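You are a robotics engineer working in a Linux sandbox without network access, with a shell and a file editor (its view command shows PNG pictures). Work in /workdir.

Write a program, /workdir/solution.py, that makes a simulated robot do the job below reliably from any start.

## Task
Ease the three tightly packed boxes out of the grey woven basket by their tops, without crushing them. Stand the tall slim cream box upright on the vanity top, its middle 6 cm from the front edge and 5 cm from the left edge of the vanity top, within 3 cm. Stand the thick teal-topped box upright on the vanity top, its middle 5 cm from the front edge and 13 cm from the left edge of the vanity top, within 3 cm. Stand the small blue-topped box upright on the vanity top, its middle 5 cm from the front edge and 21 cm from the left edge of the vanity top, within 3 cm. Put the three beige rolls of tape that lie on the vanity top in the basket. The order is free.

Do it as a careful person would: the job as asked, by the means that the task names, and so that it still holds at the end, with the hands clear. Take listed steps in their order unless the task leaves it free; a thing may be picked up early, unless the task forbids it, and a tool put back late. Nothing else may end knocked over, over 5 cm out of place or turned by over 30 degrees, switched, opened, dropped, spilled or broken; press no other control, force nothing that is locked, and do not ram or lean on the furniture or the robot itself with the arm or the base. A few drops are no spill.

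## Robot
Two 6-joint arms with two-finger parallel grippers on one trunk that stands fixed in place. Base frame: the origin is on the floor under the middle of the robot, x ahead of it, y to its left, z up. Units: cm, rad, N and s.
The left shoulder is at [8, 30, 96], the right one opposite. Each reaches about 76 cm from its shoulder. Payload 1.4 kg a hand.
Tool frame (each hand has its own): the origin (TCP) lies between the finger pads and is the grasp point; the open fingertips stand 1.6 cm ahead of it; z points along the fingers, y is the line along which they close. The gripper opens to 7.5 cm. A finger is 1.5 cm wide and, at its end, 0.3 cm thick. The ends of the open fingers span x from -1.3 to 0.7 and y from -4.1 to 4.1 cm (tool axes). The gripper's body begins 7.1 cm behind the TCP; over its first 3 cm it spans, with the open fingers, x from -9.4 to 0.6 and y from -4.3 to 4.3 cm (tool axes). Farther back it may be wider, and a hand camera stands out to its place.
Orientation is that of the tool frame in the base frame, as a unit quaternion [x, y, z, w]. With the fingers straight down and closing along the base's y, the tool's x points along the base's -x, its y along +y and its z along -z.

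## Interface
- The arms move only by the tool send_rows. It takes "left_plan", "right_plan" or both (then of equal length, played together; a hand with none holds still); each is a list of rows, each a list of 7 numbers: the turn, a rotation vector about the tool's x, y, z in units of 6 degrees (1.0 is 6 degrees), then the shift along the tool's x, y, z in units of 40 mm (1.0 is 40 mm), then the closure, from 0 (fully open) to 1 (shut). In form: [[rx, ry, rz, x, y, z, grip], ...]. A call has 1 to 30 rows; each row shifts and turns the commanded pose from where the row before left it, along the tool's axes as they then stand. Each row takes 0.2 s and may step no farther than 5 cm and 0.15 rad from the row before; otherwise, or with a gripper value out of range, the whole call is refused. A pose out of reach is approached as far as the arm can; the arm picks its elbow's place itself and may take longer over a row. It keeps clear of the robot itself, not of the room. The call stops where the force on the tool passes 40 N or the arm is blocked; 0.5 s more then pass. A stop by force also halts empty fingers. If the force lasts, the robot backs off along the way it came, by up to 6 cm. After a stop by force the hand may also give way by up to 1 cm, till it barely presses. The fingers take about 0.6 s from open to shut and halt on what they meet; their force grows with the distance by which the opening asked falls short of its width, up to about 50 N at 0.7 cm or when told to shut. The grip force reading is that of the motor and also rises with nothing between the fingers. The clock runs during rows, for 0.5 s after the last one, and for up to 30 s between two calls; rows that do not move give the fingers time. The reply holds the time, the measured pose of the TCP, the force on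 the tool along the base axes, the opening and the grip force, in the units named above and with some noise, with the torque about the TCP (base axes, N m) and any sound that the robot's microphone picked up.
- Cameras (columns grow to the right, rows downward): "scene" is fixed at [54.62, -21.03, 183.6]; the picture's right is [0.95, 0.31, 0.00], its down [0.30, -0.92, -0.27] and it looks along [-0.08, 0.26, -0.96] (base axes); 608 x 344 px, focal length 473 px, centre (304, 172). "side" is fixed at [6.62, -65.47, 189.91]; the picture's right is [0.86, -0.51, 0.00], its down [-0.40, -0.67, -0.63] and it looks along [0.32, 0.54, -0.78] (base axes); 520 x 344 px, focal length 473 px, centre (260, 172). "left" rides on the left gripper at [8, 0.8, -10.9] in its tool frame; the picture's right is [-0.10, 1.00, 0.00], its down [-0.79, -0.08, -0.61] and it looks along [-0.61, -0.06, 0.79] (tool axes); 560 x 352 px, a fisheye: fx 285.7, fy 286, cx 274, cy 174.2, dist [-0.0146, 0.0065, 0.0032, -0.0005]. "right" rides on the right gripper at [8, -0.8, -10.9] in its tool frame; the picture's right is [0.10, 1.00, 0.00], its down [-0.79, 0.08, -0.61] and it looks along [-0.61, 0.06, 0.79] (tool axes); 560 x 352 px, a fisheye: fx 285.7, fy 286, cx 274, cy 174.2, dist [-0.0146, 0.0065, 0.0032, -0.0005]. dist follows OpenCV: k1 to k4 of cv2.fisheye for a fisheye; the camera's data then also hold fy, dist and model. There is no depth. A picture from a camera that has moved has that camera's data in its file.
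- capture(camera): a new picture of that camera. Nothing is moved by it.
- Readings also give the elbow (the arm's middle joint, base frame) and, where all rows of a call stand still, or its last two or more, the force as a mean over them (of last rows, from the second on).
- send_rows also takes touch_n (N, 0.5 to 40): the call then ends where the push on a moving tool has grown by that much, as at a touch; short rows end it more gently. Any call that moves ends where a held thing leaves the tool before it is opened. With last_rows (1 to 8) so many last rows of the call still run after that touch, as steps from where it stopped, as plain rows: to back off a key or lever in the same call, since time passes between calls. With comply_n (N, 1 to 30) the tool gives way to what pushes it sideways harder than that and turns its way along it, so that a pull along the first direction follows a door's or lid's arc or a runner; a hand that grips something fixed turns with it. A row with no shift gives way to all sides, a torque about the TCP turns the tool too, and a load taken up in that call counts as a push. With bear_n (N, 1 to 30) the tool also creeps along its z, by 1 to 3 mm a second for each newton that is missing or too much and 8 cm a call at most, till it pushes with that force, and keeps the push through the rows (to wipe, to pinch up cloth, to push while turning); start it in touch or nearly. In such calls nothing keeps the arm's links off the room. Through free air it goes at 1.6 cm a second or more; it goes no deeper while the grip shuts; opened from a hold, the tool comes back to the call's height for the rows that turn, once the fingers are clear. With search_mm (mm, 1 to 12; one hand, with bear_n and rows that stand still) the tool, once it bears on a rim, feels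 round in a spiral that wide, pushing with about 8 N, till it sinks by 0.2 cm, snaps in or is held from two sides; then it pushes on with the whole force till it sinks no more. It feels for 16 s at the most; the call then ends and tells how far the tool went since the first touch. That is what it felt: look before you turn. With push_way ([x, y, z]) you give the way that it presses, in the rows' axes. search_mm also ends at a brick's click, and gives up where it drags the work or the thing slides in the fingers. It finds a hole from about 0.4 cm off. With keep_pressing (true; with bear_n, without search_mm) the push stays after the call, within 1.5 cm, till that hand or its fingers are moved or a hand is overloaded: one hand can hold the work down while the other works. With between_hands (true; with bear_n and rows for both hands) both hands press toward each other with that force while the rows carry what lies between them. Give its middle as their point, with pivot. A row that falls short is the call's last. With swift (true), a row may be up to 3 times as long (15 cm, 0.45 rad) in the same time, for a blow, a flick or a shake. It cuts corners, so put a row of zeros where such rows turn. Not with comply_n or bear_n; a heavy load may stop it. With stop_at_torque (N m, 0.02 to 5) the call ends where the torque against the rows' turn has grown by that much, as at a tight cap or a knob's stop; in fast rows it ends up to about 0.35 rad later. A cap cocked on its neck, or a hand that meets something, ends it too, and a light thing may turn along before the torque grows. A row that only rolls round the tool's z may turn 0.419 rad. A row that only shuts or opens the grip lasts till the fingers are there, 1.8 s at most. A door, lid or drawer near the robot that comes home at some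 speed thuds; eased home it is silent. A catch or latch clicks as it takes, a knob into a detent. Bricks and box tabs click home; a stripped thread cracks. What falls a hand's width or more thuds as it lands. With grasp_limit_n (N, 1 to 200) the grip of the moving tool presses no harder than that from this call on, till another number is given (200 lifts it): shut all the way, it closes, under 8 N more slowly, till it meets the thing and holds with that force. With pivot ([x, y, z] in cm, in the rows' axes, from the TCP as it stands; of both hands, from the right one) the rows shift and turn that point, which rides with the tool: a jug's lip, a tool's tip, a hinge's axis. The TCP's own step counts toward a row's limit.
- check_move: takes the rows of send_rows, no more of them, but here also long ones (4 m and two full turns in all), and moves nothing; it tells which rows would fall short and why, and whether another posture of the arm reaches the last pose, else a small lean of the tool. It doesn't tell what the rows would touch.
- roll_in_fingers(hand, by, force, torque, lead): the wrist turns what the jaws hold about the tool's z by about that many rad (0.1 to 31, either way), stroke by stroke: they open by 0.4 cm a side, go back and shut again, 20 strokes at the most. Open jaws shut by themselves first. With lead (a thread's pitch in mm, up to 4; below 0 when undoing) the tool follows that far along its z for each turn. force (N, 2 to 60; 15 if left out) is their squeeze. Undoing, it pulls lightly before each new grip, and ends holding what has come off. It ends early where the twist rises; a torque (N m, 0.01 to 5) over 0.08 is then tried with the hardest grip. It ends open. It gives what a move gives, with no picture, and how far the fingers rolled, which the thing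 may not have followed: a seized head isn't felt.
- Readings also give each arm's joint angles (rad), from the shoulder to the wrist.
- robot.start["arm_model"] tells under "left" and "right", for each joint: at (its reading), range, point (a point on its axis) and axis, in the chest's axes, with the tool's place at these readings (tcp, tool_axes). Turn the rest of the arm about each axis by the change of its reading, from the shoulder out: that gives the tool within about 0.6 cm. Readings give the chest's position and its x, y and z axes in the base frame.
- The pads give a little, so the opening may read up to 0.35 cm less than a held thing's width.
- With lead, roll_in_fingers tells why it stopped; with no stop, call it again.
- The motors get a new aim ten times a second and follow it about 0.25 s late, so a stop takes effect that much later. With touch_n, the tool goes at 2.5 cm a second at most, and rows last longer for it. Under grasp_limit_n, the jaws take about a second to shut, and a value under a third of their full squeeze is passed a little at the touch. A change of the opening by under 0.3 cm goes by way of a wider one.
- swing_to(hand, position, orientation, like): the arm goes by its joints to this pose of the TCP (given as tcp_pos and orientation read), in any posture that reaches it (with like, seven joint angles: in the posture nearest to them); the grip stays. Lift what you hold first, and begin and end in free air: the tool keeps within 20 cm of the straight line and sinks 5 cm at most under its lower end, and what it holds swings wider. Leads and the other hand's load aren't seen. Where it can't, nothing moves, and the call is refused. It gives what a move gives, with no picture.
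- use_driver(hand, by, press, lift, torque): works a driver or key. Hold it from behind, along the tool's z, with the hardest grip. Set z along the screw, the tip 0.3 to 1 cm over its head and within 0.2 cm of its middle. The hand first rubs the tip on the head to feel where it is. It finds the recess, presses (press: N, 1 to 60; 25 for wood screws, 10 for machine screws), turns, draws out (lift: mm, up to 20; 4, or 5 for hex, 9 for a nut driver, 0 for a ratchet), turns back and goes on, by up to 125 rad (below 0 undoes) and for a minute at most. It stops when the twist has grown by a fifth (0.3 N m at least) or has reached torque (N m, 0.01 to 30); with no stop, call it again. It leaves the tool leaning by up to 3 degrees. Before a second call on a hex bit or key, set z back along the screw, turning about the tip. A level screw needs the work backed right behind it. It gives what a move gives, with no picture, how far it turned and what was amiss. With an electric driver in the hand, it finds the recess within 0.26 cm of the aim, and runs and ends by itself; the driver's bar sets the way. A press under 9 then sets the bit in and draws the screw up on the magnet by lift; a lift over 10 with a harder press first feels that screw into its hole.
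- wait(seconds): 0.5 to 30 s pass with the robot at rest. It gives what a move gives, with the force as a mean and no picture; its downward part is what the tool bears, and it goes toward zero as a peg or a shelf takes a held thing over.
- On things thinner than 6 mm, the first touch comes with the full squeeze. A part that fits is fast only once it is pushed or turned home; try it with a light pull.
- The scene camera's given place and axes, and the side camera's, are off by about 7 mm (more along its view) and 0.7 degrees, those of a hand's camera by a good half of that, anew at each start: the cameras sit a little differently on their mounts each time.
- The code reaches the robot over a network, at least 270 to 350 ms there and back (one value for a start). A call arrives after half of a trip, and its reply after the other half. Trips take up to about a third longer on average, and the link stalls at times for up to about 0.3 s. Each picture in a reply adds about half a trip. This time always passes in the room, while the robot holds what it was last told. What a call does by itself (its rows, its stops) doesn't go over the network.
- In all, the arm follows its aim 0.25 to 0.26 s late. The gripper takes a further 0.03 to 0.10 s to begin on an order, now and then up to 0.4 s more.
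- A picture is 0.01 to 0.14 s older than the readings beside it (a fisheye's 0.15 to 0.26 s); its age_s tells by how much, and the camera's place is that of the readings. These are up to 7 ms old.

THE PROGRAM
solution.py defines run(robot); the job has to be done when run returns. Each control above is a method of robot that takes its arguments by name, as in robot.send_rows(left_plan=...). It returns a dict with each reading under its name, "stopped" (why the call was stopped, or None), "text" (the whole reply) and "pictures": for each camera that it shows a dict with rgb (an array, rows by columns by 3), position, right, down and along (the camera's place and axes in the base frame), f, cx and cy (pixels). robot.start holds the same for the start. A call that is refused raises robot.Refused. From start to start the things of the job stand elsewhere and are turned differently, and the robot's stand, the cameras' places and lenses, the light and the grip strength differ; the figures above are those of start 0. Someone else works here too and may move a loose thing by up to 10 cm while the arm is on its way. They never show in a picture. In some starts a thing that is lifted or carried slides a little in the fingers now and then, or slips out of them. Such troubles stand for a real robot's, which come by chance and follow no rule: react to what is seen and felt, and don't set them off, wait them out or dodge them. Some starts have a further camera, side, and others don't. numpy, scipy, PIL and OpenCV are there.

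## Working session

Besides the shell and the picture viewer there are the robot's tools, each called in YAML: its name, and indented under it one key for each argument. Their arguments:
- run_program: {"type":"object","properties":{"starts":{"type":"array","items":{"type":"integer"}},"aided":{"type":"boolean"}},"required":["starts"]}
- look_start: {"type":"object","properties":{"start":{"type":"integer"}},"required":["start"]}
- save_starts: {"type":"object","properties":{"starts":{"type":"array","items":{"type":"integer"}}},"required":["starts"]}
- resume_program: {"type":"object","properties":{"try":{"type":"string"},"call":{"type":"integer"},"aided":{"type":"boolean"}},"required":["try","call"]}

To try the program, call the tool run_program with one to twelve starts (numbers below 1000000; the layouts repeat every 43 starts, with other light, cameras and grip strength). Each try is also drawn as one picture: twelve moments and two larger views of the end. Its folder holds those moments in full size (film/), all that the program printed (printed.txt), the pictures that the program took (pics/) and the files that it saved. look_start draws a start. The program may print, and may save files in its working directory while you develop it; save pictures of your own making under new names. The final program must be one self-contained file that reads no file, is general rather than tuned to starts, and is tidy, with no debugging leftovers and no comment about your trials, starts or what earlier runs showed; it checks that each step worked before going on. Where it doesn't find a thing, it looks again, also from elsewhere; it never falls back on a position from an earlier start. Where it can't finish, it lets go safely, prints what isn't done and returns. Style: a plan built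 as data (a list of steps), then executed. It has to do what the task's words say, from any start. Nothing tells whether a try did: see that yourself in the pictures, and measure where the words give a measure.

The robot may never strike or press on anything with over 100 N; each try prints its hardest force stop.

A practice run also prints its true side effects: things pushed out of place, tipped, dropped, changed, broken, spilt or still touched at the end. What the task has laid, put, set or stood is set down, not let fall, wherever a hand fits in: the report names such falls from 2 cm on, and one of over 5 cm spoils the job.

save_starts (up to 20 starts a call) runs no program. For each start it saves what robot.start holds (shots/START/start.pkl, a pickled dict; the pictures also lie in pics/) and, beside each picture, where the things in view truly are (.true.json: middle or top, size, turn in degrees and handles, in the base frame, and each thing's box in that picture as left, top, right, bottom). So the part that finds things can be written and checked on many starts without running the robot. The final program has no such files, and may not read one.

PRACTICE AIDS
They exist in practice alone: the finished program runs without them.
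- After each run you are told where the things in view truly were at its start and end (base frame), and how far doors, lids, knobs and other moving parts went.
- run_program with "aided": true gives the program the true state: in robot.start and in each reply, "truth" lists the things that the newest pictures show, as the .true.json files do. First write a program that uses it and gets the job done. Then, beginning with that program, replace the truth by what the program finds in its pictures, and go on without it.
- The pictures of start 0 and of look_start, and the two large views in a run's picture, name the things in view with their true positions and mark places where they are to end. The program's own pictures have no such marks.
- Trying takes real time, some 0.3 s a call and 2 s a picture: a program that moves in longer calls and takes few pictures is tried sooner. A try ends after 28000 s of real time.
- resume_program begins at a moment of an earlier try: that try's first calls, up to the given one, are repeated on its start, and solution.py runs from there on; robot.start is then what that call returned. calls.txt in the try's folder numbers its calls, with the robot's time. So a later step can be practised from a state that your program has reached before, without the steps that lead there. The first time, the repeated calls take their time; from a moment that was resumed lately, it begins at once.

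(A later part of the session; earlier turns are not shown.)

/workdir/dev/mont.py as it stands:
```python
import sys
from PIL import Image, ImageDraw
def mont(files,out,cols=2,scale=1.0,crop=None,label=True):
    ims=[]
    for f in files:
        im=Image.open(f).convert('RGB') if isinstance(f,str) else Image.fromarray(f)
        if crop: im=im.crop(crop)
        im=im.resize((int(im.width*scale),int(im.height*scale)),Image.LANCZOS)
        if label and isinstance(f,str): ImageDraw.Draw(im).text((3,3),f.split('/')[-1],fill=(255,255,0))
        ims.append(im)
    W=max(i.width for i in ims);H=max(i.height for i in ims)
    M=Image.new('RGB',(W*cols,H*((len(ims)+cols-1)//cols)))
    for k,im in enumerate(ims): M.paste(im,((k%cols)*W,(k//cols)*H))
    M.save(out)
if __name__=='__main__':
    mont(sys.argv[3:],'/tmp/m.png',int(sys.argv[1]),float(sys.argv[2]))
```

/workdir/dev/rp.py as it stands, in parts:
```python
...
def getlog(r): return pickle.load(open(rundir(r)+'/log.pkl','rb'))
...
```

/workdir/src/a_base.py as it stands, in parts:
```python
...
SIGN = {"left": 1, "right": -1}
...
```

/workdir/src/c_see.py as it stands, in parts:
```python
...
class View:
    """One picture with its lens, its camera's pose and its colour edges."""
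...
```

```bash
cd /workdir && head -c 29000 src/e_job.py
```

```text
# ---------------------------------------------------------------- choosing grasps and places

def heading_of(box):
    return (np.degrees(box.yaw) + 90) % 180 - 90


def box_grasp(box, tilt, ahead, depth):
    return grasp_pose(box, heading_of(box), tilt, ahead, box.top - depth)


def roll_grasp(roll, heading, tilt):
    return grasp_pose(roll, heading, tilt, 0.2, TOP + 0.35)


def plan_place(world, box, goal, wish, yaw):
    """The box at the free place nearest to the wish, well within the goal's tolerance."""
    spots = level_lattice(2.0, 0.1) + [*goal, TOP + box.half[2]]
    spots = spots[np.linalg.norm(spots[:, :2] - goal, axis=1) < 2.0]
    for spot in spots[np.argsort(np.linalg.norm(spots[:, :2] - wish, axis=1))]:
        target = box.at(spot, about(2, yaw + box.yaw - np.radians(heading_of(box))))
        skin = target.place(target.skin())
        if all(d.min() > 0.5 for kind, d in world.without(box.name).distances(skin) if kind != "top"):
            return target
    raise Trouble(f"the place for the {box.name} is taken")


def plan_rest(hand, world):
    """The held thing at the nearest free place on the vanity top where the hand can put it down."""
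    load = hand.load
    upright = load.at([*load.pos[:2], TOP + load.half[2]], about(2, load.yaw))
    shifts = level_lattice(16, 1.0)
    shifts = shifts[upright.pos[0] + shifts[:, 0] > world.front + max(3.0, load.half[0])]
    p, R = carried(hand.pose, load, upright)
    p, R = p + shifts, np.tile(R, (len(shifts), 1, 1))
    usable = hand.reaches(p, R, 0.5) & hand.reaches(p + 3 * UP, R, 0.5)
    usable[usable] = room(hand, world, p[usable] + 1.4 * UP, R[usable], hand.gap + 0.9, hand.held) > 0.9
    if not usable.any():
        raise Trouble(f"there is no place to put the {load.name} down")
    return upright.at(upright.pos + min(shifts[usable], key=np.linalg.norm))


def plan_box(hand, world, box, target):
    """The tilt, place and depth of a grasp at the box's top that suits both taking it and setting it down, and the slope to it."""
    others, width = world.without(box.name), 2 * box.half[1]
    lift = UP * (world["basket"].top + 3.0 - box.foot if world.in_basket(box) else 2.0)
    best = (-np.inf, None, None)
    for tilt, ahead, depth, slope in itertools.product(range(45, 91, 3), (1.5, 0.5, -0.7, -1.9), (4.0, 3.0, 2.0, 1.1), (42, 62)):
        grasp = box_grasp(box, tilt, ahead, depth)
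        place = carried(grasp, box, target)
        taking = stack([backed(grasp, distance, slope) for distance in (0, 2.5, 5.0, 7.5)])
        leaving = stack([backed(place, distance, 45) for distance in (0, 2.5, 5.5)])
        slack = STRETCH - hand.joints(*stack([shifted(grasp, lift)]))[1][0]
        if slack < -0.7 or not hand.reaches(*join([taking, leaving, stack([shifted(place, 3 * UP)])]), 0.5).all():
            continue
        spare = min(room(hand, others, *taking, width + 1.3).min(), room(hand, others, *leaving, width + 0.9).min(),
                    box.distance(grasp[0] + BODY[:, :3] @ grasp[1].T).min() - 0.8)
        score = (3 * min(spare, 0.0) + 0.4 * min(spare, 0.7) + 0.15 * min(slack, 0.8) + 0.08 * min(slack, 2.5)
                 + 0.15 * depth + 0.12 * min(ahead, 0.5) - 0.003 * tilt - 0.002 * slope)
        best = max(best, (score, spare, ((tilt, ahead, depth), slope)), key=lambda choice: choice[0])
    if best[1] is None or best[1] < -0.9:
        raise Trouble(f"there is no way to grasp the {box.name}")
    return best[2]


def plan_roll(hand, world, roll, tried):
    """How much room the best grasp of the roll has, and its heading and tilt. Grasps like those tried come last."""
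    choices = np.array(list(itertools.product(range(-60, 41, 5), range(20, 76, 5)))) * [SIGN[hand.side], 1]
    ways = [stack([backed(roll_grasp(roll, *choice), distance, 65) for choice in choices]) for distance in (0, 2.5, 5.5)]
    usable = np.all([hand.reaches(*way, 0.5) for way in ways], 0)
    if not usable.any():
        return -np.inf, None
    choices = choices[usable]
    spare = np.min([room(hand, world.without(roll.name), p[usable], R[usable], 6.3, low=True) for p, R in ways], 0)
    cost = np.abs(choices - [-10 * SIGN[hand.side], 50]) @ [0.002, 0.006]
    for choice in tried:
        cost += 0.3 * (np.linalg.norm(choices - choice, axis=1) < 12)
    best = np.argmax(np.minimum(spare, 1.0) - cost)
    return spare[best], choices[best]


def plan_drop(hand, world, held, earlier):
    """The lowest pose in the basket that the hand can get to with the roll, and the pose above it to begin at."""
    basket = world["basket"]
    spots = basket.place(lattice((1.7, 0.85), (2.4, 0.6), (0, 1)))
    R = np.array([aim(heading, tilt) for heading in range(-20, 51, 5) for tilt in range(30, 86, 4)])
    spots, R = np.repeat(spots, len(R), 0), np.tile(R, (len(spots), 1, 1))
    p = spots - R @ held.pos
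    near = hand.reaches(p + 4 * UP, R, 0.2)
    spots, p, R = spots[near], p[near], R[near]
    sink = np.minimum(headroom(hand, world, p, R, 5.9, held), basket.pos[2] - TOP - 1.8 - 1.4 * len(earlier))
    p = p - sink[:, None] * UP
    above = p + np.maximum(2.0, basket.half[2] + 2.6 + sink)[:, None] * UP
    slant = np.arccos(np.abs((R @ held.R)[:, 2, 2]).clip(0, 1))
    cost = 1.5 * slant - sink + 0.1 * np.linalg.norm(spots - basket.pos, axis=1)
    for before in earlier:
        cost += 0.2 * np.maximum(0, 4 - np.linalg.norm(spots[:, :2] - before.pos[:2], axis=1))
    cost[~(hand.reaches(p, R, 0.5) & hand.reaches(above, R, 0.5))] = np.inf
    if not np.isfinite(cost).any():
        raise Trouble("the hand cannot get to the basket")
    best = cost.argmin()
    return (p[best], R[best]), (above[best], R[best])


def release_height(hand, world):
    """How low the hand can bring a roll in the basket."""
    roll = model("roll")
    p, R = roll_grasp(roll, 0, 55)
    try:
        return plan_drop(hand, world, roll.at((roll.pos - p) @ R, R.T), [])[0][0][2]
    except Trouble:
        return np.inf


# ---------------------------------------------------------------- the work

GRIP_FORCE = {"cream": 15, "teal": 17, "blue": 12, "roll": 15}   # N: firm, and far from what dents a box
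SEEN = 0.25   # how well a thing's edges must match in the hand's picture for it to count as seen
REST = {"left": (np.array([28.0, 30.0, 100.0]), aim(0, 5)), "right": (np.array([28.0, -40.0, 96.0]), aim(0, 0))}


class Job:
    """The robot and what it knows of the scene."""

    def __init__(self, robot):
        self.robot = robot
        self.hands = {side: Hand(robot, side) for side in SIGN}
        self.hand = self.hands["left"]   # the one at work
        self.cameras = {name: None for name in ("scene", "side") if name in robot.start["pictures"]}
        self.world = None
        self.origin = None    # the held thing as it stood before it was taken
        self.stowed = {}      # each roll in the basket, as it was let go
        self.tried = {}       # the grasps that each hand has tried on each roll

    # ---- seeing

    def view(self, camera):
        return View(self.robot.capture(camera=camera)["pictures"][camera])

    def fixed_view(self, camera):
        view = self.view(camera)
        view.pose = self.cameras[camera] or view.pose
        for hand in self.hands.values():
            mask_arm(view, hand)
        return view

    def fixed_views(self):
        return [self.fixed_view(camera) for camera in self.cameras]

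    def hand_view(self):
        hand = self.hand
        view = self.view(hand.side)
        if not hand.sightings:
            hand.mount = find_mount(view, hand.side)
        mask_hand(view, hand)
        view.pose = camera_pose(hand)
        return view

    def look(self, target=None):
        """Look with the hand's camera. Gives the view; fails if the target should show in it and does not."""
        view, world = self.hand_view(), self.world
        if self.hand.held:
            register_load(self.hand, view, world)
        scores = register(self.hand, view, list(world), [world.vanity], target)
        if scores.get(target, 1) < SEEN and view.visible(world[target], [*world, world.vanity])[2] > 0.25:
            raise Trouble(f"the {target} is not where it should be")
        return view

    def outlooks(self):
        """Views to find the basket in: the fixed cameras', then the hand's from several places."""
        for camera in self.cameras:
            yield self.fixed_view(camera)
        for y in (20.0, 5.0, -10.0):
            self.hand.move((np.array([34.0, y, 112.0]), aim(0, 30)), speed=3)
            yield self.hand_view()

    def go_to_lookout(self, basket, aside):
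        """Take the open hand to where its camera has the basket, the things around it and the front edge in view."""
        heading = 0 if self.hand.side == "left" else 15
        x, y, _ = basket.pos + about(2, np.radians(heading)) @ [-24.5, aside - 3, 0]
        spot = np.array([min(x, 50), y, 105] if self.world is None else [min(x, self.world.front - 11), y, 107])
        poses = [(spot - down * UP, aim(heading, 39 + 3 * down)) for down in range(8)]
        pose = poses[self.hand.reaches(*stack(poses), 1.0).argmax()]
        if self.world is None:
            self.hand.move(pose, speed=3)
        else:
            self.travel(pose)
        self.hand.open_to(OPEN)

    def take_bearings(self, basket, things):
        """Find out for the first time where the hand truly is. Gives its view."""
        hand = self.hand
        for aside in (0.0, -5.0, -10.0):
            self.go_to_lookout(basket, aside)
            view = self.hand_view()
            first_bearing(hand, view, things)
            scores = register(hand, view, things)
            if sum(score > 0.35 for score in scores.values()) > len(things) / 2:
                return view
            hand.error, hand.sightings = np.zeros(6), []
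        raise Trouble("the hand's camera does not show the things where the others do")

    def survey(self):
        """Clear the view, find everything, and bring all the cameras in line with one another."""
        for side, hand in self.hands.items():
            hand.move(REST[side], speed=3)
        for view in self.outlooks():
            score, things = seek_basket(view)
            if score > FOUND["box"]:
                break
        else:
            raise Trouble("the packed basket is not to be seen")
        basket = things[-1]
        for name in ROLLS:
            score, found = seek([view], [model(name)], things, basket.pos, 34)
            if score > FOUND["roll"]:
                things += found
        views = [self.take_bearings(basket, things)]
        for camera in list(self.cameras):
            view = self.fixed_view(camera)
            if bring_in_line(view, things) > 0.3:
                self.cameras[camera] = view.pose
                views.append(view)
            else:
                del self.cameras[camera]
        for aside in (-6.0, -12.0, None):
            score, vanity = seek_vanity(views, things)
            if score > 0.25:
                break
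            if aside is None:
                raise Trouble("the edges of the vanity top are not to be seen")
            self.go_to_lookout(basket, aside)
            views.append(self.hand_view())
            register(self.hand, views[-1], things)
        self.world = World(vanity, things, [model(name).at(basket.pos) for name in ROLLS])
        self.update(views)

    def find(self, views, name, near):
        """Search the views for a thing that is not in the model, and put it there. Gives whether it was found."""
        score, (thing,) = seek(views, [model(name)], self.world, near, 34 if name in ROLLS else 15)
        if score > FOUND[thing.kind]:
            if thing.kind == "box" and self.world.in_basket(thing):
                thing, = best_near(views, [thing.at(thing.pos + BASKET_WALL * UP)], self.world, 0.6, 0.1, [-2, 0, 2])[2]
            thing.doubt = 0.6
            self.world = self.world.including(thing)
        return name in self.world.things

    def find_lost(self, views):
        for last in sorted(self.world.lost.values(), key=lambda thing: -thing.half[2]):
            self.find(views, last.name, last.pos)

    def update(self, views):
        """Search the views for what is lost, has moved or has come out of the basket again."""
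        self.find_lost(views)
        world = self.world
        gone = [thing for thing in world if is_gone(views, thing, world)]
        if any(thing.kind == "basket" for thing in gone):
            group = sorted(filter(world.in_basket, world), key=lambda thing: -thing.top)
            score, found = seek(views, group, world, group[0].pos, 14)
            if score > FOUND["basket"]:
                world = world.including(*found)
                gone = [thing for thing in world if thing.kind != "basket" and is_gone(views, thing, world)]
        self.world = world.losing(*gone)
        if gone:
            self.find_lost(views)
        for name, roll in list(self.stowed.items())[-1:]:
            if self.find(views, name, roll.pos):
                del self.stowed[name]
        for view in views:
            if view.fisheye is None:
                refine(view, list(self.world))

    def check_scene(self):
        """Look with a fixed camera whether anything has been moved, and follow it. Gives the names of what has."""
        before = self.world
        for camera in list(self.cameras)[:1]:
            view = self.fixed_view(camera)
            if any(is_gone([view], thing, before) for thing in before):
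                self.update([view, *map(self.fixed_view, list(self.cameras)[1:])])
            else:
                refine(view, list(before))
        now = self.world.things
        return [thing.name for thing in before if thing.name not in now or np.linalg.norm(now[thing.name].pos - thing.pos) > 0.8]

    def overview(self):
        """Take the hand out of the way and look with all cameras, again if something is lost. Gives the views."""
        self.update(self.fixed_views())
        for aside in (0.0, -9.0):
            self.go_to_lookout(self.world.known["basket"], aside)
            views = [self.look(), *self.fixed_views()]
            self.update(views)
            if not self.world.lost:
                break
        return views

    # ---- handling

    def travel(self, goal, speed=1.6):
        self.hand.move(*route(self.hand, self.world, goal), speed=speed)

    def use(self, side):
        """Let that hand take over, the other one drawing back."""
        if side != self.hand.side:
            self.travel(REST[self.hand.side])
            self.hand = self.hands[side]
        if not self.hand.sightings:
            self.take_bearings(self.world["basket"], list(self.world))

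    def close_in(self, name, grasp_of, gap, slope):
        """Go to the grasp, looking on the way and following the thing as it is seen."""
        hand = self.hand
        self.travel(backed(grasp_of(self.world[name]), 7.5, slope))
        hand.open_to(gap)
        for moved in self.check_scene():
            raise Trouble(f"the {moved} has moved")
        for distance in (7.5, 3.0, 0.0):
            for _ in range(4):
                hand.settle(backed(grasp_of(self.world[name]), distance, slope), 0.12 + 0.05 * distance)
                self.look(name)
                off = backed(grasp_of(self.world[name]), distance, slope)[0] - hand.pose[0]
                if np.linalg.norm(off) < 0.25 + 0.1 * distance:
                    break

    def take(self, name):
        hand, thing = self.hand, self.world[name]
        gap, hand.empty_sag = hand.gap, hand.sag
        hand.shut(GRIP_FORCE[name.split()[0]])
        if abs(hand.gap - 2 * thing.half[1] + 0.15) > 0.55:
            hand.open_to(gap)
            raise Trouble(f"the fingers missed the {name}")
        hand.held, self.origin = hand.in_tool_frame(thing), thing
        hand.held.pos[1] = 0.0
        if self.world.in_basket(thing):
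            for other in filter(self.world.in_basket, self.world):
                other.doubt = 0.6
        self.world = self.world.without(name)

    def holds(self):
        return self.hand.held is not None and self.hand.gap > 2 * self.hand.held.half[1] - 0.8

    def check_hold(self):
        if not self.holds():
            raise Trouble(f"the {self.origin.name} slipped out")

    def grasp_depth(self):
        return self.hand.load.top - (self.hand.pose[0] + self.hand.pose[1] @ TIP)[2]

    def lift_out(self):
        """Ease the held box up, nearer too where the arm is short, till its foot is well over the rim. Then draw it back."""
        hand, basket, depth = self.hand, self.world["basket"], self.grasp_depth()
        axis = np.abs(basket.R[0]).argmax()
        back = -basket.R[:, axis] * np.sign(basket.R[0, axis])
        p, R = hand.pose
        hand.move((p + 1.3 * UP, R), speed=0.8)
        for _ in range(7):
            load, p[2] = hand.load, hand.pose[0][2]
            to_front = (basket.pos - load.pos) @ back + basket.half[axis] - load.half[0]
            rise = min(5.5, basket.top + 4.4 - load.foot)
            give = 3.0 if load.foot > basket.top + 0.5 else max(to_front - BASKET_WALL - 0.6, 0.0)
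            spots = [p + up * UP + way * back for up in np.arange(rise, 0.6, -0.2) for way in np.arange(0, give + 0.1, 0.25)]
            spot = next((spot for spot in spots if hand.reaches(*stack([(spot, R)]), 0.2)[0]), None)
            if spot is None or rise < 1.0:
                break
            p = spot
            hand.move((p, R), speed=0.8)
            self.check_hold()
            self.look()
            if self.grasp_depth() < 0.5 * depth:
                raise Trouble(f"the {load.name} has slid down in the fingers")
        if hand.load.foot < basket.top + 2.5:
            raise Trouble(f"the {load.name} does not clear the rim")
        options = [shifted(hand.pose, back + 0.3 * UP + side * R[:, 1]) for side in (0, -0.8, 0.8)]
        clear = options[np.argmax(room(hand, self.world, *stack(options), hand.gap, hand.held).round(1))]
        hand.move(clear, shifted(clear, (to_front + 2 * load.half[0] + 0.2) * back), speed=1.0)
        self.check_hold()
        self.look()

    def set_down(self, choose_place):
        """Bring the held thing over a place that is still free when it gets there, lower it till it stands, and let go."""
        hand = self.hand
        for _ in range(3):
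            target = choose_place()
            self.travel(shifted(carried(hand.pose, hand.load, target), 3.0 * UP), speed=1.2)
            self.check_hold()
            self.look()
            if not self.check_scene():
                break
        self.travel(shifted(carried(hand.pose, hand.load, target), UP), speed=1.2)
        self.check_hold()
        self.look()
        self.lower(carried(hand.pose, hand.load, target))

    def lower(self, place):
        """Go down in small steps, to the place and if need be farther, till the hand is held up. Then let go."""
        hand = self.hand
        for height in np.arange(hand.pose[0][2] - place[0][2] - 0.6, -3.5, -0.4):
            if hand.move(shifted(place, height * UP), speed=0.4, free=False)[2] < -0.65:
                break
            self.check_hold()
        else:
            raise Trouble(f"the {self.origin.name} met no ground")
        hand.sag = hand.empty_sag
        hand.move(hand.pose, free=False)
        self.look()
        load, hand.held = hand.load, None
        self.world = self.world.including(self.world.landed(load))
        hand.open_to(2 * load.half[1] + 0.9, rows=3)
        self.back_off()

    def back_off(self):
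        for slope in (45, 25, 0):
            pose = backed(self.hand.pose, 5.5, slope)
            if self.hand.reaches(*stack([pose]))[0]:
                self.hand.move(pose, speed=1.0)
                break

    def put_down(self):
        """Get rid of what is held without letting it fall: back into its slot if it is still in it, else nearby."""
        hand, load = self.hand, self.hand.load
        if load.kind == "box" and self.world.in_basket(load) and load.foot < self.world["basket"].top + 0.5:
            self.lower(carried(hand.pose, load, self.origin))
            return
        try:
            self.set_down(lambda: plan_rest(hand, self.world))
        except Trouble:
            if not self.holds() or hand.load.pos[0] < self.world.front + 2:
                raise
            self.lower(shifted(hand.pose, (TOP - hand.load.foot) * UP))

    def recover(self):
        """After a trouble: put down what is still held, get clear, and look at everything anew."""
        hand = self.hand
        if hand.held:
            hand.send([[0.0] * 6 + [hand.closure]] * 2)
        if self.holds():
            self.put_down()
        else:
            if hand.held:
                load, hand.held, hand.sag = hand.load, None, hand.empty_sag
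                if load.kind == "roll" and self.world.in_basket(load):
                    self.stowed[load.name] = load
                else:
                    self.world = self.world.losing(self.world.landed(load))
            self.back_off()
        self.overview()

    # ---- the kinds of steps

    def stand_box(self, name, goal, wish, yaw):
        self.use("left")
        self.check_scene()
        box = self.world[name]
        grasp, slope = plan_box(self.hand, self.world, box, plan_place(self.world, box, goal, wish, yaw))
        self.close_in(name, lambda box: box_grasp(box, *grasp), 2 * box.half[1] + 1.3, slope)
        self.take(name)
        if self.world.in_basket(self.origin):
            self.lift_out()
        self.set_down(lambda: plan_place(self.world, self.origin, goal, wish, yaw))
        self.look(name)

    def choose_roll(self):
        """The hand and the roll to go on with: a low release and a roomy grasp count, an earlier failure against."""
        choices = []
        for side, hand in self.hands.items():
            height = release_height(hand, self.world) - 0.7 * (hand is self.hand)
            for name in set(ROLLS) & set(self.world.things) if np.isfinite(height) else ():
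                tried = self.tried.setdefault((side, name), [])
                spare, _ = plan_roll(hand, self.world, self.world[name], tried)
                if spare > -0.8:
                    choices.append((min(spare, 1.5) - 0.6 * height - len(tried), side, name))
        if not choices:
            raise Trouble("there is no roll to be seen that a hand can bring to the basket")
        return max(choices)[1:]

    def stow_roll(self):
        self.check_scene()
        side, name = self.choose_roll()
        self.use(side)
        hand = self.hand
        spare, grasp = plan_roll(hand, self.world, self.world[name], self.tried[side, name])
        if grasp is None:
            raise Trouble(f"the {name} is out of reach")
        self.tried[side, name].append(grasp)
        self.close_in(name, lambda roll: roll_grasp(roll, *grasp), 6.3 + np.clip(spare - 0.4, 0, 0.8), 65)
        self.take(name)
        hand.move(backed(hand.pose, 4.0, 75), speed=1.0)
        for _ in range(3):
            self.check_hold()
            self.travel(plan_drop(hand, self.world, hand.held, self.stowed.values())[1])
            self.check_hold()
            self.look()
            if not self.check_scene():
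                break
        low, above = plan_drop(hand, self.world, hand.held, self.stowed.values())
        self.travel(above, speed=1.0)
        hand.settle(above, 0.2)
        hand.move(low, speed=0.7)
        self.check_hold()
        self.stowed[name], hand.held = hand.load, None
        hand.open_to(5.9, rows=2)
        hand.move(above, speed=1.0)
        views = self.overview()
        if name in self.stowed and max(beige_in_basket(view, self.world) for view in views) < 1.0:
            self.world = self.world.losing(self.world.landed(self.stowed.pop(name)))
        if name not in self.stowed:
            raise Trouble(f"the {name} does not show in the basket")


# ---------------------------------------------------------------- the plan

class Stand(NamedTuple):
    """Stand a box that far from the front and left edges; aside and yaw leave room for the hand."""
    box: str
    front: float
    left: float
    aside: tuple
    yaw: float

    def goal(self, world):
        return np.array([world.front + self.front, world.left - self.left])

    def is_done(self, job):
        box = job.world.things.get(self.box)
        return box is not None and np.linalg.norm(box.pos[:2] - self.goal(job.world)) < 2.4

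    def is_ready(self, job):
        return True

    def do(self, job):
        goal = self.goal(job.world)
        job.stand_box(self.box, goal, goal + self.aside, np.radians(self.yaw))

    def __str__(self):
        return f"stand the {self.box} box {self.front} cm from the front edge and {self.left} cm from the left edge"


class Stow(NamedTuple):
    """Put a roll in the basket, to make that many."""
    count: int

    def is_done(self, job):
        return len(job.stowed) >= self.count

    def is_ready(self, job):
        emptied = all(name in job.world.things and not job.world.in_basket(job.world[name]) for name in BOXES)
        return emptied and len(job.stowed) == self.count - 1

    def do(self, job):
        job.stow_roll()

    def __str__(self):
        return f"put roll {self.count} of {len(ROLLS)} in the basket"


PLAN = [Stand("cream", 6, 5, (-1.1, 0.5), 13),
        Stand("teal", 5, 13, (-0.3, 1.0), 5),
        Stand("blue", 5, 21, (-0.4, 1.2), 0),
        Stow(1), Stow(2), Stow(3)]
TRIES = 6


def recover(job):
    """Get back to a safe and known state, though something may go wrong on the way there too."""
    for _ in range(2):
        try:
            return job.recover()
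        except Trouble as trouble:
            print("while recovering:", trouble)
    job.recover()


def execute(job, plan):
    """Do the first step that is still open, again and again, till a last look all round finds none."""
    tries, checked = dict.fromkeys(plan, 0), False
    while True:
        step = next((step for step in plan if tries[step] < TRIES and step.is_ready(job) and not step.is_done(job)), None)
        if step is None and checked:
            return
        checked = step is None
        try:
            if step is None:
                job.overview()
            else:
                tries[step] += 1
                step.do(job)
        except Trouble as trouble:
            print(f"{step or 'last look'}: {trouble}")
            recover(job)


def run(robot):
    job = Job(robot)
    try:
        job.survey()
        execute(job, PLAN)
    except Trouble as trouble:
        print("giving up:", trouble)
    for step in PLAN:
        if job.world is None or not step.is_done(job):
            print("not done:", step)
```

```bash
cd /workdir && cat src/z_dev.py && cat dev/rp.py && cat mk.sh lg lg2 && cat dev/ed.py && ./lg 030_start171 | tail -80
```

```text
# ======== development logging ========
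import pickle, copy, time, traceback
NAMES={'scent refill box':'cream','cotton buds box':'teal','gauze box':'blue','woven basket':'basket'}
def dev_things(truth):
    out=[];k=0
    for x in truth:
        n=NAMES.get(x['name'])
        if n=='basket': out.append(Thing(n,'basket',BASKET,x['centre'],np.radians(x['yaw']+90)))
        elif n: out.append(Thing(n,'box',BOXES[n],x['centre'],np.radians(x['yaw'])))
        elif 'tape roll' in x['name']: k+=1; out.append(Thing(f'roll {k}','roll',ROLL,x['centre']))
    return out
LOG=[]; LAST={}; OUT=[]
def say(*a): OUT.append(' '.join(str(x) for x in a))
def fmt(v,n=1): return '['+' '.join(f'{x:.{n}f}' for x in v)+']'
class Spy:
    def __init__(s,r): s.r=r; s.t=0; s.truth=r.start.get('truth'); s.job=None; s.note(r.start)
    def __getattr__(s,n): return getattr(s.r,n)
    def note(s,d):
        s.t=d.get('time_s',s.t)
        s.q=None
        if 'heard' in d.get('text',''): say('   HEARD',s.t,d['text'][d['text'].index('heard'):][:60].split('\n')[0])
        if d.get('truth') and d.get('pictures'):
            s.truth=d['truth']
            for x in d['truth']:
                n=NAMES.get(x['name'])
                if 'tape roll' in x['name']:
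                    rs=[k for k in LAST if k.startswith('r')]; c=np.array(x['centre'])
                    near=[k for k in rs if np.linalg.norm(LAST[k][0]-c)<0.3]
                    if not near: LAST[f'r{len(LAST)}']=(c,0,0); s.t and say('      ~roll',x['centre'],x['tilt'])
                elif n:
                    now=(np.array(x['centre']),x['yaw'],x['tilt'])
                    if n in LAST and (np.linalg.norm(LAST[n][0]-now[0])>.25 or abs(LAST[n][1]-now[1])>2 or abs(LAST[n][2]-now[2])>1): say('      ~'+n,x['centre'],x['yaw'],x['tilt']); LAST[n]=now
                    LAST.setdefault(n,now)
    def send_rows(s,**k):
        d=s.r.send_rows(**k); s.note(d)
        if d['stopped']: say('   STOP',s.t,d['stopped'][:120])
        return d
    def capture(s,camera):
        d=s.r.capture(camera=camera); s.note(d); j=s.job; h=j.hand
        LOG.append(dict(cam=camera,cams=dict(j.cameras),q=s.q,pic=d['pictures'][camera],truth=d.get('truth'),t=s.t,step=getattr(j,'dev_step',None),
            hand=copy.deepcopy(dict(side=h.side,error=h.error,sightings=h.sightings,mount=h.mount,reading=h.reading,gap=h.gap,elbow=h.elbow,held=h.held and h.held.__dict__)),
            world=j.world and (j.world.front,j.world.left,copy.deepcopy([t.__dict__ for t in j.world.things.values()]))))
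        return d
def wrap(cls,name,post=None,pre=None):
    f=getattr(cls,name)
    def g(self,*a,**k):
        pre and pre(self,*a,**k); t=time.process_time()
        try: r=f(self,*a,**k)
        except Trouble as e: say('   TROUBLE in',name,e); raise
        post and post(self,r,time.process_time()-t,*a,**k); return r
    setattr(cls,name,g)
def _init(j,r,t,robot): robot.job=j
wrap(Job,'__init__',_init)
def wrapf(name,post):
    f=globals()[name]
    def g(*a,**k):
        t=time.process_time()
        try: r=f(*a,**k)
        except Trouble as e: say('   TROUBLE in',name,e); raise
        post(r,time.process_time()-t,*a,**k); return r
    globals()[name]=g
JOB=[]
def off(th):
    j=JOB[0]; c=[x for x in dev_things(j.robot.truth or []) if x.kind==th.kind and (x.kind=='roll' or x.name==th.name)]
    return min((th.pos-x.pos for x in c),key=np.linalg.norm)-getattr(j,'dev_shift',0) if c else None
def _reg(r,t,h,view,things,*a,**k):
    j=JOB[0]; s=''
    for th in things:
        if th.name in r:
            e=off(th); s+=f' {th.name[0]+th.name[-1]}:{r[th.name]:.2f}'+(fmt(e[:2]) if e is not None and np.abs(e[:2]).max()>.45 else '')
    say(f'  look#{len(LOG)-1} t{j.robot.t:.0f} at',fmt(h.pose[0]),'err',fmt(h.error[:3]),fmt(np.degrees(h.error[3:])),s)
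wrapf('register',_reg)
def _load(r,t,h,view,*a):
    e=off(h.load); tilt=np.degrees(np.arctan2(h.load.R[0,2],h.load.R[2,2]))
    say(f'    load {r:.2f} depth {h.load.top-(h.pose[0]+h.pose[1]@TIP)[2]:.1f} tilt {tilt:.0f}','' if e is None else 'off'+fmt(e),f'{t:.1f}s')
wrapf('register_load',_load)
def _surv(j,r,t):
    tr=j.robot.start.get('truth')
    if tr:
        j.robot.truth=tr; j.dev_shift=off(j.world['basket']); v=[x for x in tr if 'vanity' in x['name']][0]['top']
        say('  survey shift',fmt(j.dev_shift),'F,L off',fmt(np.array([j.world.front-v[0]+14,j.world.left-v[1]-11.5])-j.dev_shift[:2]),list(j.cameras),list(j.world.lost),f'{t:.0f}s')
wrap(Job,'survey',_surv,lambda j:JOB.append(j))
def _step(n):
    def f(j,*a,**k): j.dev_step=(n,*a[:1]); say('==',n,*a[:1],f't{j.robot.t:.0f}')
    return f
for _n in ('stand_box','stow_roll','recover','overview','put_down','use'): wrap(Job,_n,pre=_step(_n))
wrapf('plan_box',lambda r,t,*a:say('  plan_box',r,f'{t:.1f}s'))
wrapf('plan_roll',lambda r,t,h,w,roll,tr:say('  plan_roll',h.side,roll.name,fmt(roll.pos),round(float(r[0]),2),r[1]))
wrapf('plan_drop',lambda r,t,h,w,hd,e:say('  plan_drop',h.side,fmt(r[0][0]-w['basket'].pos*[1,1,0]),'az %.0f tilt %.0f'%(np.degrees(np.arctan2(r[0][1][1,2],r[0][1][0,2])),np.degrees(np.arccos(-r[0][1][2,2])))))
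wrapf('is_gone',lambda r,t,views,th,o:r and say('    GONE',th.name,f'#{len(LOG)-1}',len(views)))
wrapf('seek',lambda r,t,views,g,*a:(r[0]>.3 or g[0].kind!='roll') and say('    seek',g[0].name,f'{r[0]:.2f}',fmt(r[1][0].pos),f'{np.degrees(r[1][0].yaw):.0f}'))
for _n in ('seek_basket','seek_vanity'): wrapf(_n,lambda r,t,*a,n=_n:say('   ',n,f"{r[0]:.2f}"))
wrapf('find_mount',lambda r,t,v,side:say('    find_mount',side,fmt(r[0],2)))
wrapf('route',lambda r,t,h,w,g:t>1.5 and say('    route slow',f'{t:.1f}s',len(r)))
for _n in ('first_bearing','bring_in_line'): wrapf(_n,lambda r,t,*a,n=_n:say('   ',n,f"{r:.2f}"))
wrap(Job,'take',lambda j,r,t,*a,**k:say('  take',a[0],'gap',j.hand.gap))
def _refine(r,t,view,things):
    s=''
    for th in things:
        if th.name in r:
            e=off(th); s+=f' {th.name[0]+th.name[-1]}:{r[th.name]:.2f}'+(fmt(e[:2]) if e is not None and np.abs(e[:2]).max()>.45 else '')
    say(f'  look#{len(LOG)-1} fixed',s)
wrapf('refine',_refine)
MOVES=[]
def _pre(h,*a,**k): h.dev_q0=inverse(h.side,*stack([h.reading]))[0][0]
def _move(h,r,t,*a,**k):
    MOVES.append(dict(side=h.side,q0=h.dev_q0,goal=h.joints(*stack([a[-1]]))[0][0],cmd=inverse(h.side,*stack([h.command]))[0][0],end=inverse(h.side,*stack([h.reading]))[0][0],held=h.held and h.held.name,k=k,left=r,n=len(a),sag=h.sag))
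    if np.linalg.norm(r)>1.2 or DEV_ALL: say('    move',fmt(a[-1][0]),'left',fmt(r,2),'gap',h.gap,k)
DEV_ALL=False
wrap(Hand,'move',_move,_pre)
EMULATE=[]
def _emu(j,name,*a,**k):
    for e in list(EMULATE):
        if name.startswith(e[0]):
            EMULATE.remove(e); say('   EMULATE',e)
            grp=[t for t in j.world if (t.name==name if e[1]=='self' else j.world.in_basket(t) if e[1]=='basket' else t.name==e[1])]
            j.world=j.world.including(*[t.at(t.pos+[*e[2],0]) for t in grp]); break
wrap(Job,'close_in',pre=_emu)
wrapf('beige_in_basket',lambda r,t,v,w:say('    beige',round(r,1)))
_run=run
def run(robot):
    spy=Spy(robot)
    try: _run(spy)
    except Exception: say(traceback.format_exc()); print(traceback.format_exc()[-900:])
    finally:
        say('end t',spy.t); pickle.dump(MOVES,open('moves.pkl','wb')); pickle.dump(LOG,open('log.pkl','wb')); open('log.txt','w').write('\n'.join(OUT)+'\n')
import sys,glob,os; sys.path[:0]=['/workdir','/workdir/dev']
from solution import *
import solution as S
from mont import mont
S.JOB.append(type('J',(),dict(robot=type('R',(),dict(truth=[],t=0))))())
np.set_printoptions(precision=2,suppress=True,linewidth=170)
def rundir(r): return sorted(glob.glob(f'/workdir/runs/*{r}'))[-1]
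def getlog(r): return pickle.load(open(rundir(r)+'/log.pkl','rb'))
def mk(d):
    t=Thing.__new__(Thing); t.__dict__.update(copy.deepcopy(d)); return t
def state(e,side='left'):
    h=Hand.__new__(Hand); h.side=e['cam'] if e['cam'] in SIGN else side; h.__dict__.update(copy.deepcopy(e['hand'])); h.held=h.held and mk(h.held)
    if isinstance(h.sightings,int): h.sightings=[]; h.__dict__.pop('usual_error',0)
    w=e['world'] and World(vanity_at(*e['world'][:2]),[mk(d) for d in e['world'][2]])
    return h,w
def overlay(v,things,sc=2,flip=True,extra=None):
    im=cv2.resize(v.rgb,None,fx=sc,fy=sc,interpolation=cv2.INTER_CUBIC); im=(255*(im/255.)**.75).astype(np.uint8)
    for t in things:
        P,T=v.visible(t,things)[:2]
        if len(P):
            uv,n=v.edges(t.place(P),T@t.R.T); m=v.match(uv,n)
            for (u,w),x in zip(uv,m): cv2.circle(im,(int((u+.5)*sc),int((w+.5)*sc)),1 if sc>1 else 0,(0,255,0) if x>.3 else (255,0,0),-1)
    return np.ascontiguousarray(im[::-1,::-1]) if flip else im
def after(Lg,k,sc=1.5):
    e=Lg[k]; h,w=state(e); v=View(e['pic'])
    if e['cam'] not in SIGN:
        v.pose=e.get('cams',{}).get(e['cam']) or v.pose
        if hasattr(h,'elbow'): mask_arm(v,h)
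        return overlay(v,[*w] if w else [],sc,False)
    mask_hand(v,h); h.held and register_load(h,v,w); v.pose=camera_pose(h); r=register(h,v,[*w],[w.vanity]); return overlay(v,list(w.things.values())+([h.load] if h.held else []),sc)
if __name__=='__main__':
    Lg=getlog(sys.argv[1]); ks=[int(a) for a in sys.argv[2:]]
    mont([after(Lg,k,1.5 if len(ks)<=4 else 1) for k in ks],'/tmp/m.png',2 if len(ks)<=4 else 3)
import json
def shot(s):
    d=pickle.load(open(f'/workdir/shots/{s}/start.pkl','rb'))
    t=json.load(open(f'/workdir/shots/{s}/pics/000_scene.true.json'))['things']
    v=[x for x in t if 'vanity' in x['name']][0]['top']
    return d,t,v[0]-14,v[1]+11.5
def truecam(v,things):
    P,T=room_edges(v,things); n=v.edges(P,T)[1]; g=np.c_[lattice((4,.2),(4,.2)),np.zeros(41*41)]
    x=np.r_[g[v.match(v.pixels(P-g[:,None]),n).mean(1).argmax()],0,0,0]
    x,_=v.fit(lambda x:v.edges(P,T,nudged(v.pose,x)),x,[1,1,1.5,.012,.012,.012],(3,2,2,1.5),1.0); v.pose=nudged(v.pose,x); return x
#!/bin/sh
cd /workdir/src; if [ "$1" = final ]; then cat a_*.py b_*.py c_*.py d_*.py e_*.py > ../solution.py; else cat a_*.py b_*.py c_*.py d_*.py e_*.py z_dev.py > ../solution.py; fi; python -c "
import ast;ast.parse(open('/workdir/solution.py').read())"
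#!/bin/sh
# brief log: only troubles and notable lines
for r in "$@"; do d=$(ls -d /workdir/runs/*$r | tail -1); echo "#### $d"; grep -v -E "^  look|plan_roll|plan_drop|^    load 0\.[4-9].*tilt -?[0-3] |^    (find_mount|first_bearing|bring_in_line|seek_)" $d/log.txt | cut -c1-150; done
#!/bin/sh
# very brief log: only troubles
for d in /workdir/runs/$1_start*; do echo "## $d $(grep survey $d/log.txt | cut -c3-70) $(tail -1 $d/log.txt)"; grep -E "TROUBLE|STOP|GONE|Traceback|Error|recover|^    seek [^r]" $d/log.txt | cut -c1-150 | head -${2:-14}; done
def sub(f,a,b):
    f='/workdir/'+f; s=open(f).read(); assert s.count(a)==1,(f,s.count(a),a); open(f,'w').write(s.replace(a,b))
def span(f,a,z,b):
    f='/workdir/'+f; s=open(f).read(); assert s.count(a)==1,(f,s.count(a),a); i=s.index(a); j=s.index(z,i+1) if z else len(s); open(f,'w').write(s[:i]+b+s[j:])
A,B,C,D,E,Z=['src/'+x for x in 'a_base.py b_hand.py c_see.py d_find.py e_job.py z_dev.py'.split()]
      ~blue [66.8, 0.1, 90.3] 0.0 0
      ~basket [66.8, 4.3, 89.4] -90.0 0
      ~teal [67.0, 7.3, 101.5] 0.0 2
      ~teal [67.1, 7.2, 105.6] 0.0 1
      ~teal [56.0, 6.8, 105.4] 0.0 2
      ~teal [56.4, 8.0, 95.3] 5.0 1
      ~teal [56.2, 8.2, 93.3] 5.0 2
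      ~teal [56.6, 8.1, 92.5] 5.0 1
== stand_box blue t124
== use left t124
  plan_box ((84, 0.5, 1.1), 42) 1.3s
  take blue gap 2.32
      ~blue [66.7, 0.2, 95.7] 0.0 1
      ~blue [66.8, 0.1, 100.9] 0.0 0
      ~blue [67.0, 0.1, 103.3] 1.0 0
      ~blue [57.1, -0.6, 103.4] 1.0 0
      ~blue [56.1, 0.4, 92.6] -1.0 2
      ~blue [56.2, 0.4, 90.9] -1.0 2
      ~blue [56.6, 0.3, 90.0] -1.0 2
      ~blue [56.7, 0.3, 89.9] -2.0 0
== stow_roll t176
== use right t176
  take roll 2 gap 5.06
    route slow 1.7s 2
      ~roll [66.5, 4.0, 96.3] 16
    load 0.64 depth 2.1 tilt -10 off[0.3 -0.1 0.0] 0.2s
    move [66.3 4.2 97.3] left [0.08 -0.17 -1.27] gap 5.06 {'speed': 1.0}
== overview t242
      ~roll [66.8, 4.3, 86.2] 0
    route slow 1.6s 2
    beige 0.0
    beige 12.2
    beige 0.5
== stow_roll t252
== use right t252
  take roll 3 gap 4.9
   HEARD 282.5 heard: thud
   STOP 282.5 stopped in row 13 (right hand): the held thing left the tool; the commanded pose is now the measured one
   TROUBLE in move a move was stopped: stopped in row 13 (right hand): the held thing left the tool; the commanded pose is now the measured one
   TROUBLE in stow_roll a move was stopped: stopped in row 13 (right hand): the held thing left the tool; the commanded pose is now the measured one
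== recover t282
== overview t286
      ~roll [60.9, -5.8, 85.8] 0
      ~roll [55.4, -7.0, 87.4] 90
== stow_roll t299
== use right t299
  take roll 1 gap 4.99
      ~roll [67.5, 2.9, 96.4] 5
      ~roll [55.1, -7.1, 87.4] 90
== overview t343
      ~roll [67.8, 3.6, 87.8] 0
    beige 0.0
    beige 18.3
    beige 4.8
== stow_roll t359
   TROUBLE in stow_roll there is no roll to be seen that a hand can bring to the basket
== recover t359
== overview t365
== stow_roll t378
   TROUBLE in stow_roll there is no roll to be seen that a hand can bring to the basket
== recover t378
== overview t385
== stow_roll t397
   TROUBLE in stow_roll there is no roll to be seen that a hand can bring to the basket
== recover t397
== overview t404
== stow_roll t416
   TROUBLE in stow_roll there is no roll to be seen that a hand can bring to the basket
== recover t416
== overview t423
== stow_roll t436
   TROUBLE in stow_roll there is no roll to be seen that a hand can bring to the basket
== recover t436
== overview t443
== stow_roll t455
   TROUBLE in stow_roll there is no roll to be seen that a hand can bring to the basket
== recover t455
== overview t462
== overview t475
end t 489.9
```

```bash
cd /workdir && cat > /tmp/t50.py <<'EOF'
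import sys; sys.path.insert(0,'/workdir/dev')
from rp import *
Lg=getlog('030_start171')
for k,e in enumerate(Lg):
    if k>=60 and k<100: print(k,e['cam'],round(e['t']),e['step'],[(x['centre'],x['yaw'],x['tilt']) for x in (e['truth'] or []) if 'tape' in x['name'] and x['tilt']>45])
EOF
python /tmp/t50.py; grep -n "" runs/030_start171/calls.txt | sed -n 1,3p; awk 'NR>1' runs/030_start171/calls.txt | grep -n -E " 28[0-9]\.| 27[0-9]\." | head -20
```

```text
60 scene 264 ('use', 'right') []
61 right 264 ('use', 'right') []
62 right 268 ('use', 'right') []
63 right 271 ('use', 'right') []
64 scene 286 ('overview',) [([55.4, -7.0, 87.4], -148.0, 90)]
65 side 286 ('overview',) [([55.4, -7.0, 87.4], -148.0, 90)]
66 right 292 ('overview',) [([55.4, -7.0, 87.4], -148.0, 90)]
67 scene 292 ('overview',) [([55.4, -7.0, 87.4], -148.0, 90)]
68 side 292 ('overview',) [([55.4, -7.0, 87.4], -148.0, 90)]
69 right 299 ('overview',) [([55.4, -7.0, 87.4], -148.0, 90)]
70 scene 299 ('overview',) [([55.4, -7.0, 87.4], -148.0, 90)]
71 side 299 ('overview',) [([55.4, -7.0, 87.4], -148.0, 90)]
72 scene 299 ('stow_roll',) [([55.4, -7.0, 87.4], -148.0, 90)]
73 scene 311 ('use', 'right') [([55.4, -7.0, 87.4], -148.0, 90)]
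74 right 311 ('use', 'right') [([55.4, -7.0, 87.4], -148.0, 90)]
75 right 315 ('use', 'right') [([55.4, -7.0, 87.4], -148.0, 90)]
76 right 318 ('use', 'right') [([55.4, -7.0, 87.4], -148.0, 90)]
77 right 330 ('use', 'right') [([55.1, -7.1, 87.4], -150.0, 90)]
78 scene 330 ('use', 'right') [([55.1, -7.1, 87.4], -150.0, 90)]
79 scene 343 ('overview',) [([55.1, -7.1, 87.4], -150.0, 90)]
80 side 343 ('overview',) [([55.1, -7.1, 87.4], -150.0, 90)]
81 right 352 ('overview',) [([55.1, -7.1, 87.4], -150.0, 90)]
82 scene 352 ('overview',) [([55.1, -7.1, 87.4], -150.0, 90)]
83 side 352 ('overview',) [([55.1, -7.1, 87.4], -150.0, 90)]
84 right 359 ('overview',) [([55.1, -7.1, 87.4], -150.0, 90)]
85 scene 359 ('overview',) [([55.1, -7.1, 87.4], -150.0, 90)]
86 side 359 ('overview',) [([55.1, -7.1, 87.4], -150.0, 90)]
87 scene 359 ('stow_roll',) [([55.1, -7.1, 87.4], -150.0, 90)]
88 scene 365 ('overview',) [([55.1, -7.1, 87.4], -150.0, 90)]
89 side 365 ('overview',) [([55.1, -7.1, 87.4], -150.0, 90)]
90 right 371 ('overview',) [([55.1, -7.1, 87.4], -150.0, 90)]
91 scene 371 ('overview',) [([55.1, -7.1, 87.4], -150.0, 90)]
92 side 371 ('overview',) [([55.1, -7.1, 87.4], -150.0, 90)]
93 right 378 ('overview',) [([55.1, -7.1, 87.4], -150.0, 90)]
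94 scene 378 ('overview',) [([55.1, -7.1, 87.4], -150.0, 90)]
95 side 378 ('overview',) [([55.1, -7.1, 87.4], -150.0, 90)]
96 scene 378 ('stow_roll',) [([55.1, -7.1, 87.4], -150.0, 90)]
97 scene 385 ('overview',) [([55.1, -7.1, 87.4], -150.0, 90)]
98 side 385 ('overview',) [([55.1, -7.1, 87.4], -150.0, 90)]
99 right 390 ('overview',) [([55.1, -7.1, 87.4], -150.0, 90)]
1:1 1.5 s send_rows
2:2 3.6 s send_rows
3:3 4.0 s capture
151:152 271.0 s send_rows
152:153 271.4 s capture
153:154 275.4 s send_rows
154:155 277.2 s send_rows
155:156 282.5 s send_rows
156:157 283.9 s send_rows
157:158 286.1 s send_rows
158:159 286.5 s capture
159:160 287.0 s capture
```

```bash
cd /workdir && cat > /tmp/t51.py <<'EOF'
import sys; sys.path.insert(0,'/workdir/dev')
from rp import *
Lg=getlog('030_start171')
ims=[]
for k in (66,67,68,81):
    e=Lg[k]; v=View(e['pic'])
    im=cv2.resize(v.rgb,None,fx=1.5,fy=1.5,interpolation=cv2.INTER_CUBIC)
    ims.append(np.ascontiguousarray(im[::-1,::-1]) if e['cam'] in SIGN else im)
mont(ims,'/tmp/m.png',2)
print([x for x in Lg[66]['truth'] if 'tape' in x['name']])
EOF
python /tmp/t51.py
```

```text
[{'name': 'plaster tape roll', 'centre': [60.9, -5.8, 85.8], 'size': [5.2, 5.2, 1.6], 'yaw': -92.0, 'tilt': 0, 'foot_top_z': [85.0, 86.6]}, {'name': 'plaster tape roll', 'centre': [55.4, -7.0, 87.4], 'size': [5.2, 5.2, 1.6], 'yaw': -148.0, 'tilt': 90, 'foot_top_z': [84.0, 90.8]}, {'name': 'plaster tape roll', 'centre': [66.8, 4.3, 86.2], 'size': [5.2, 5.2, 1.6], 'yaw': -107.0, 'tilt': 0, 'foot_top_z': [85.4, 87.0]}]
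```

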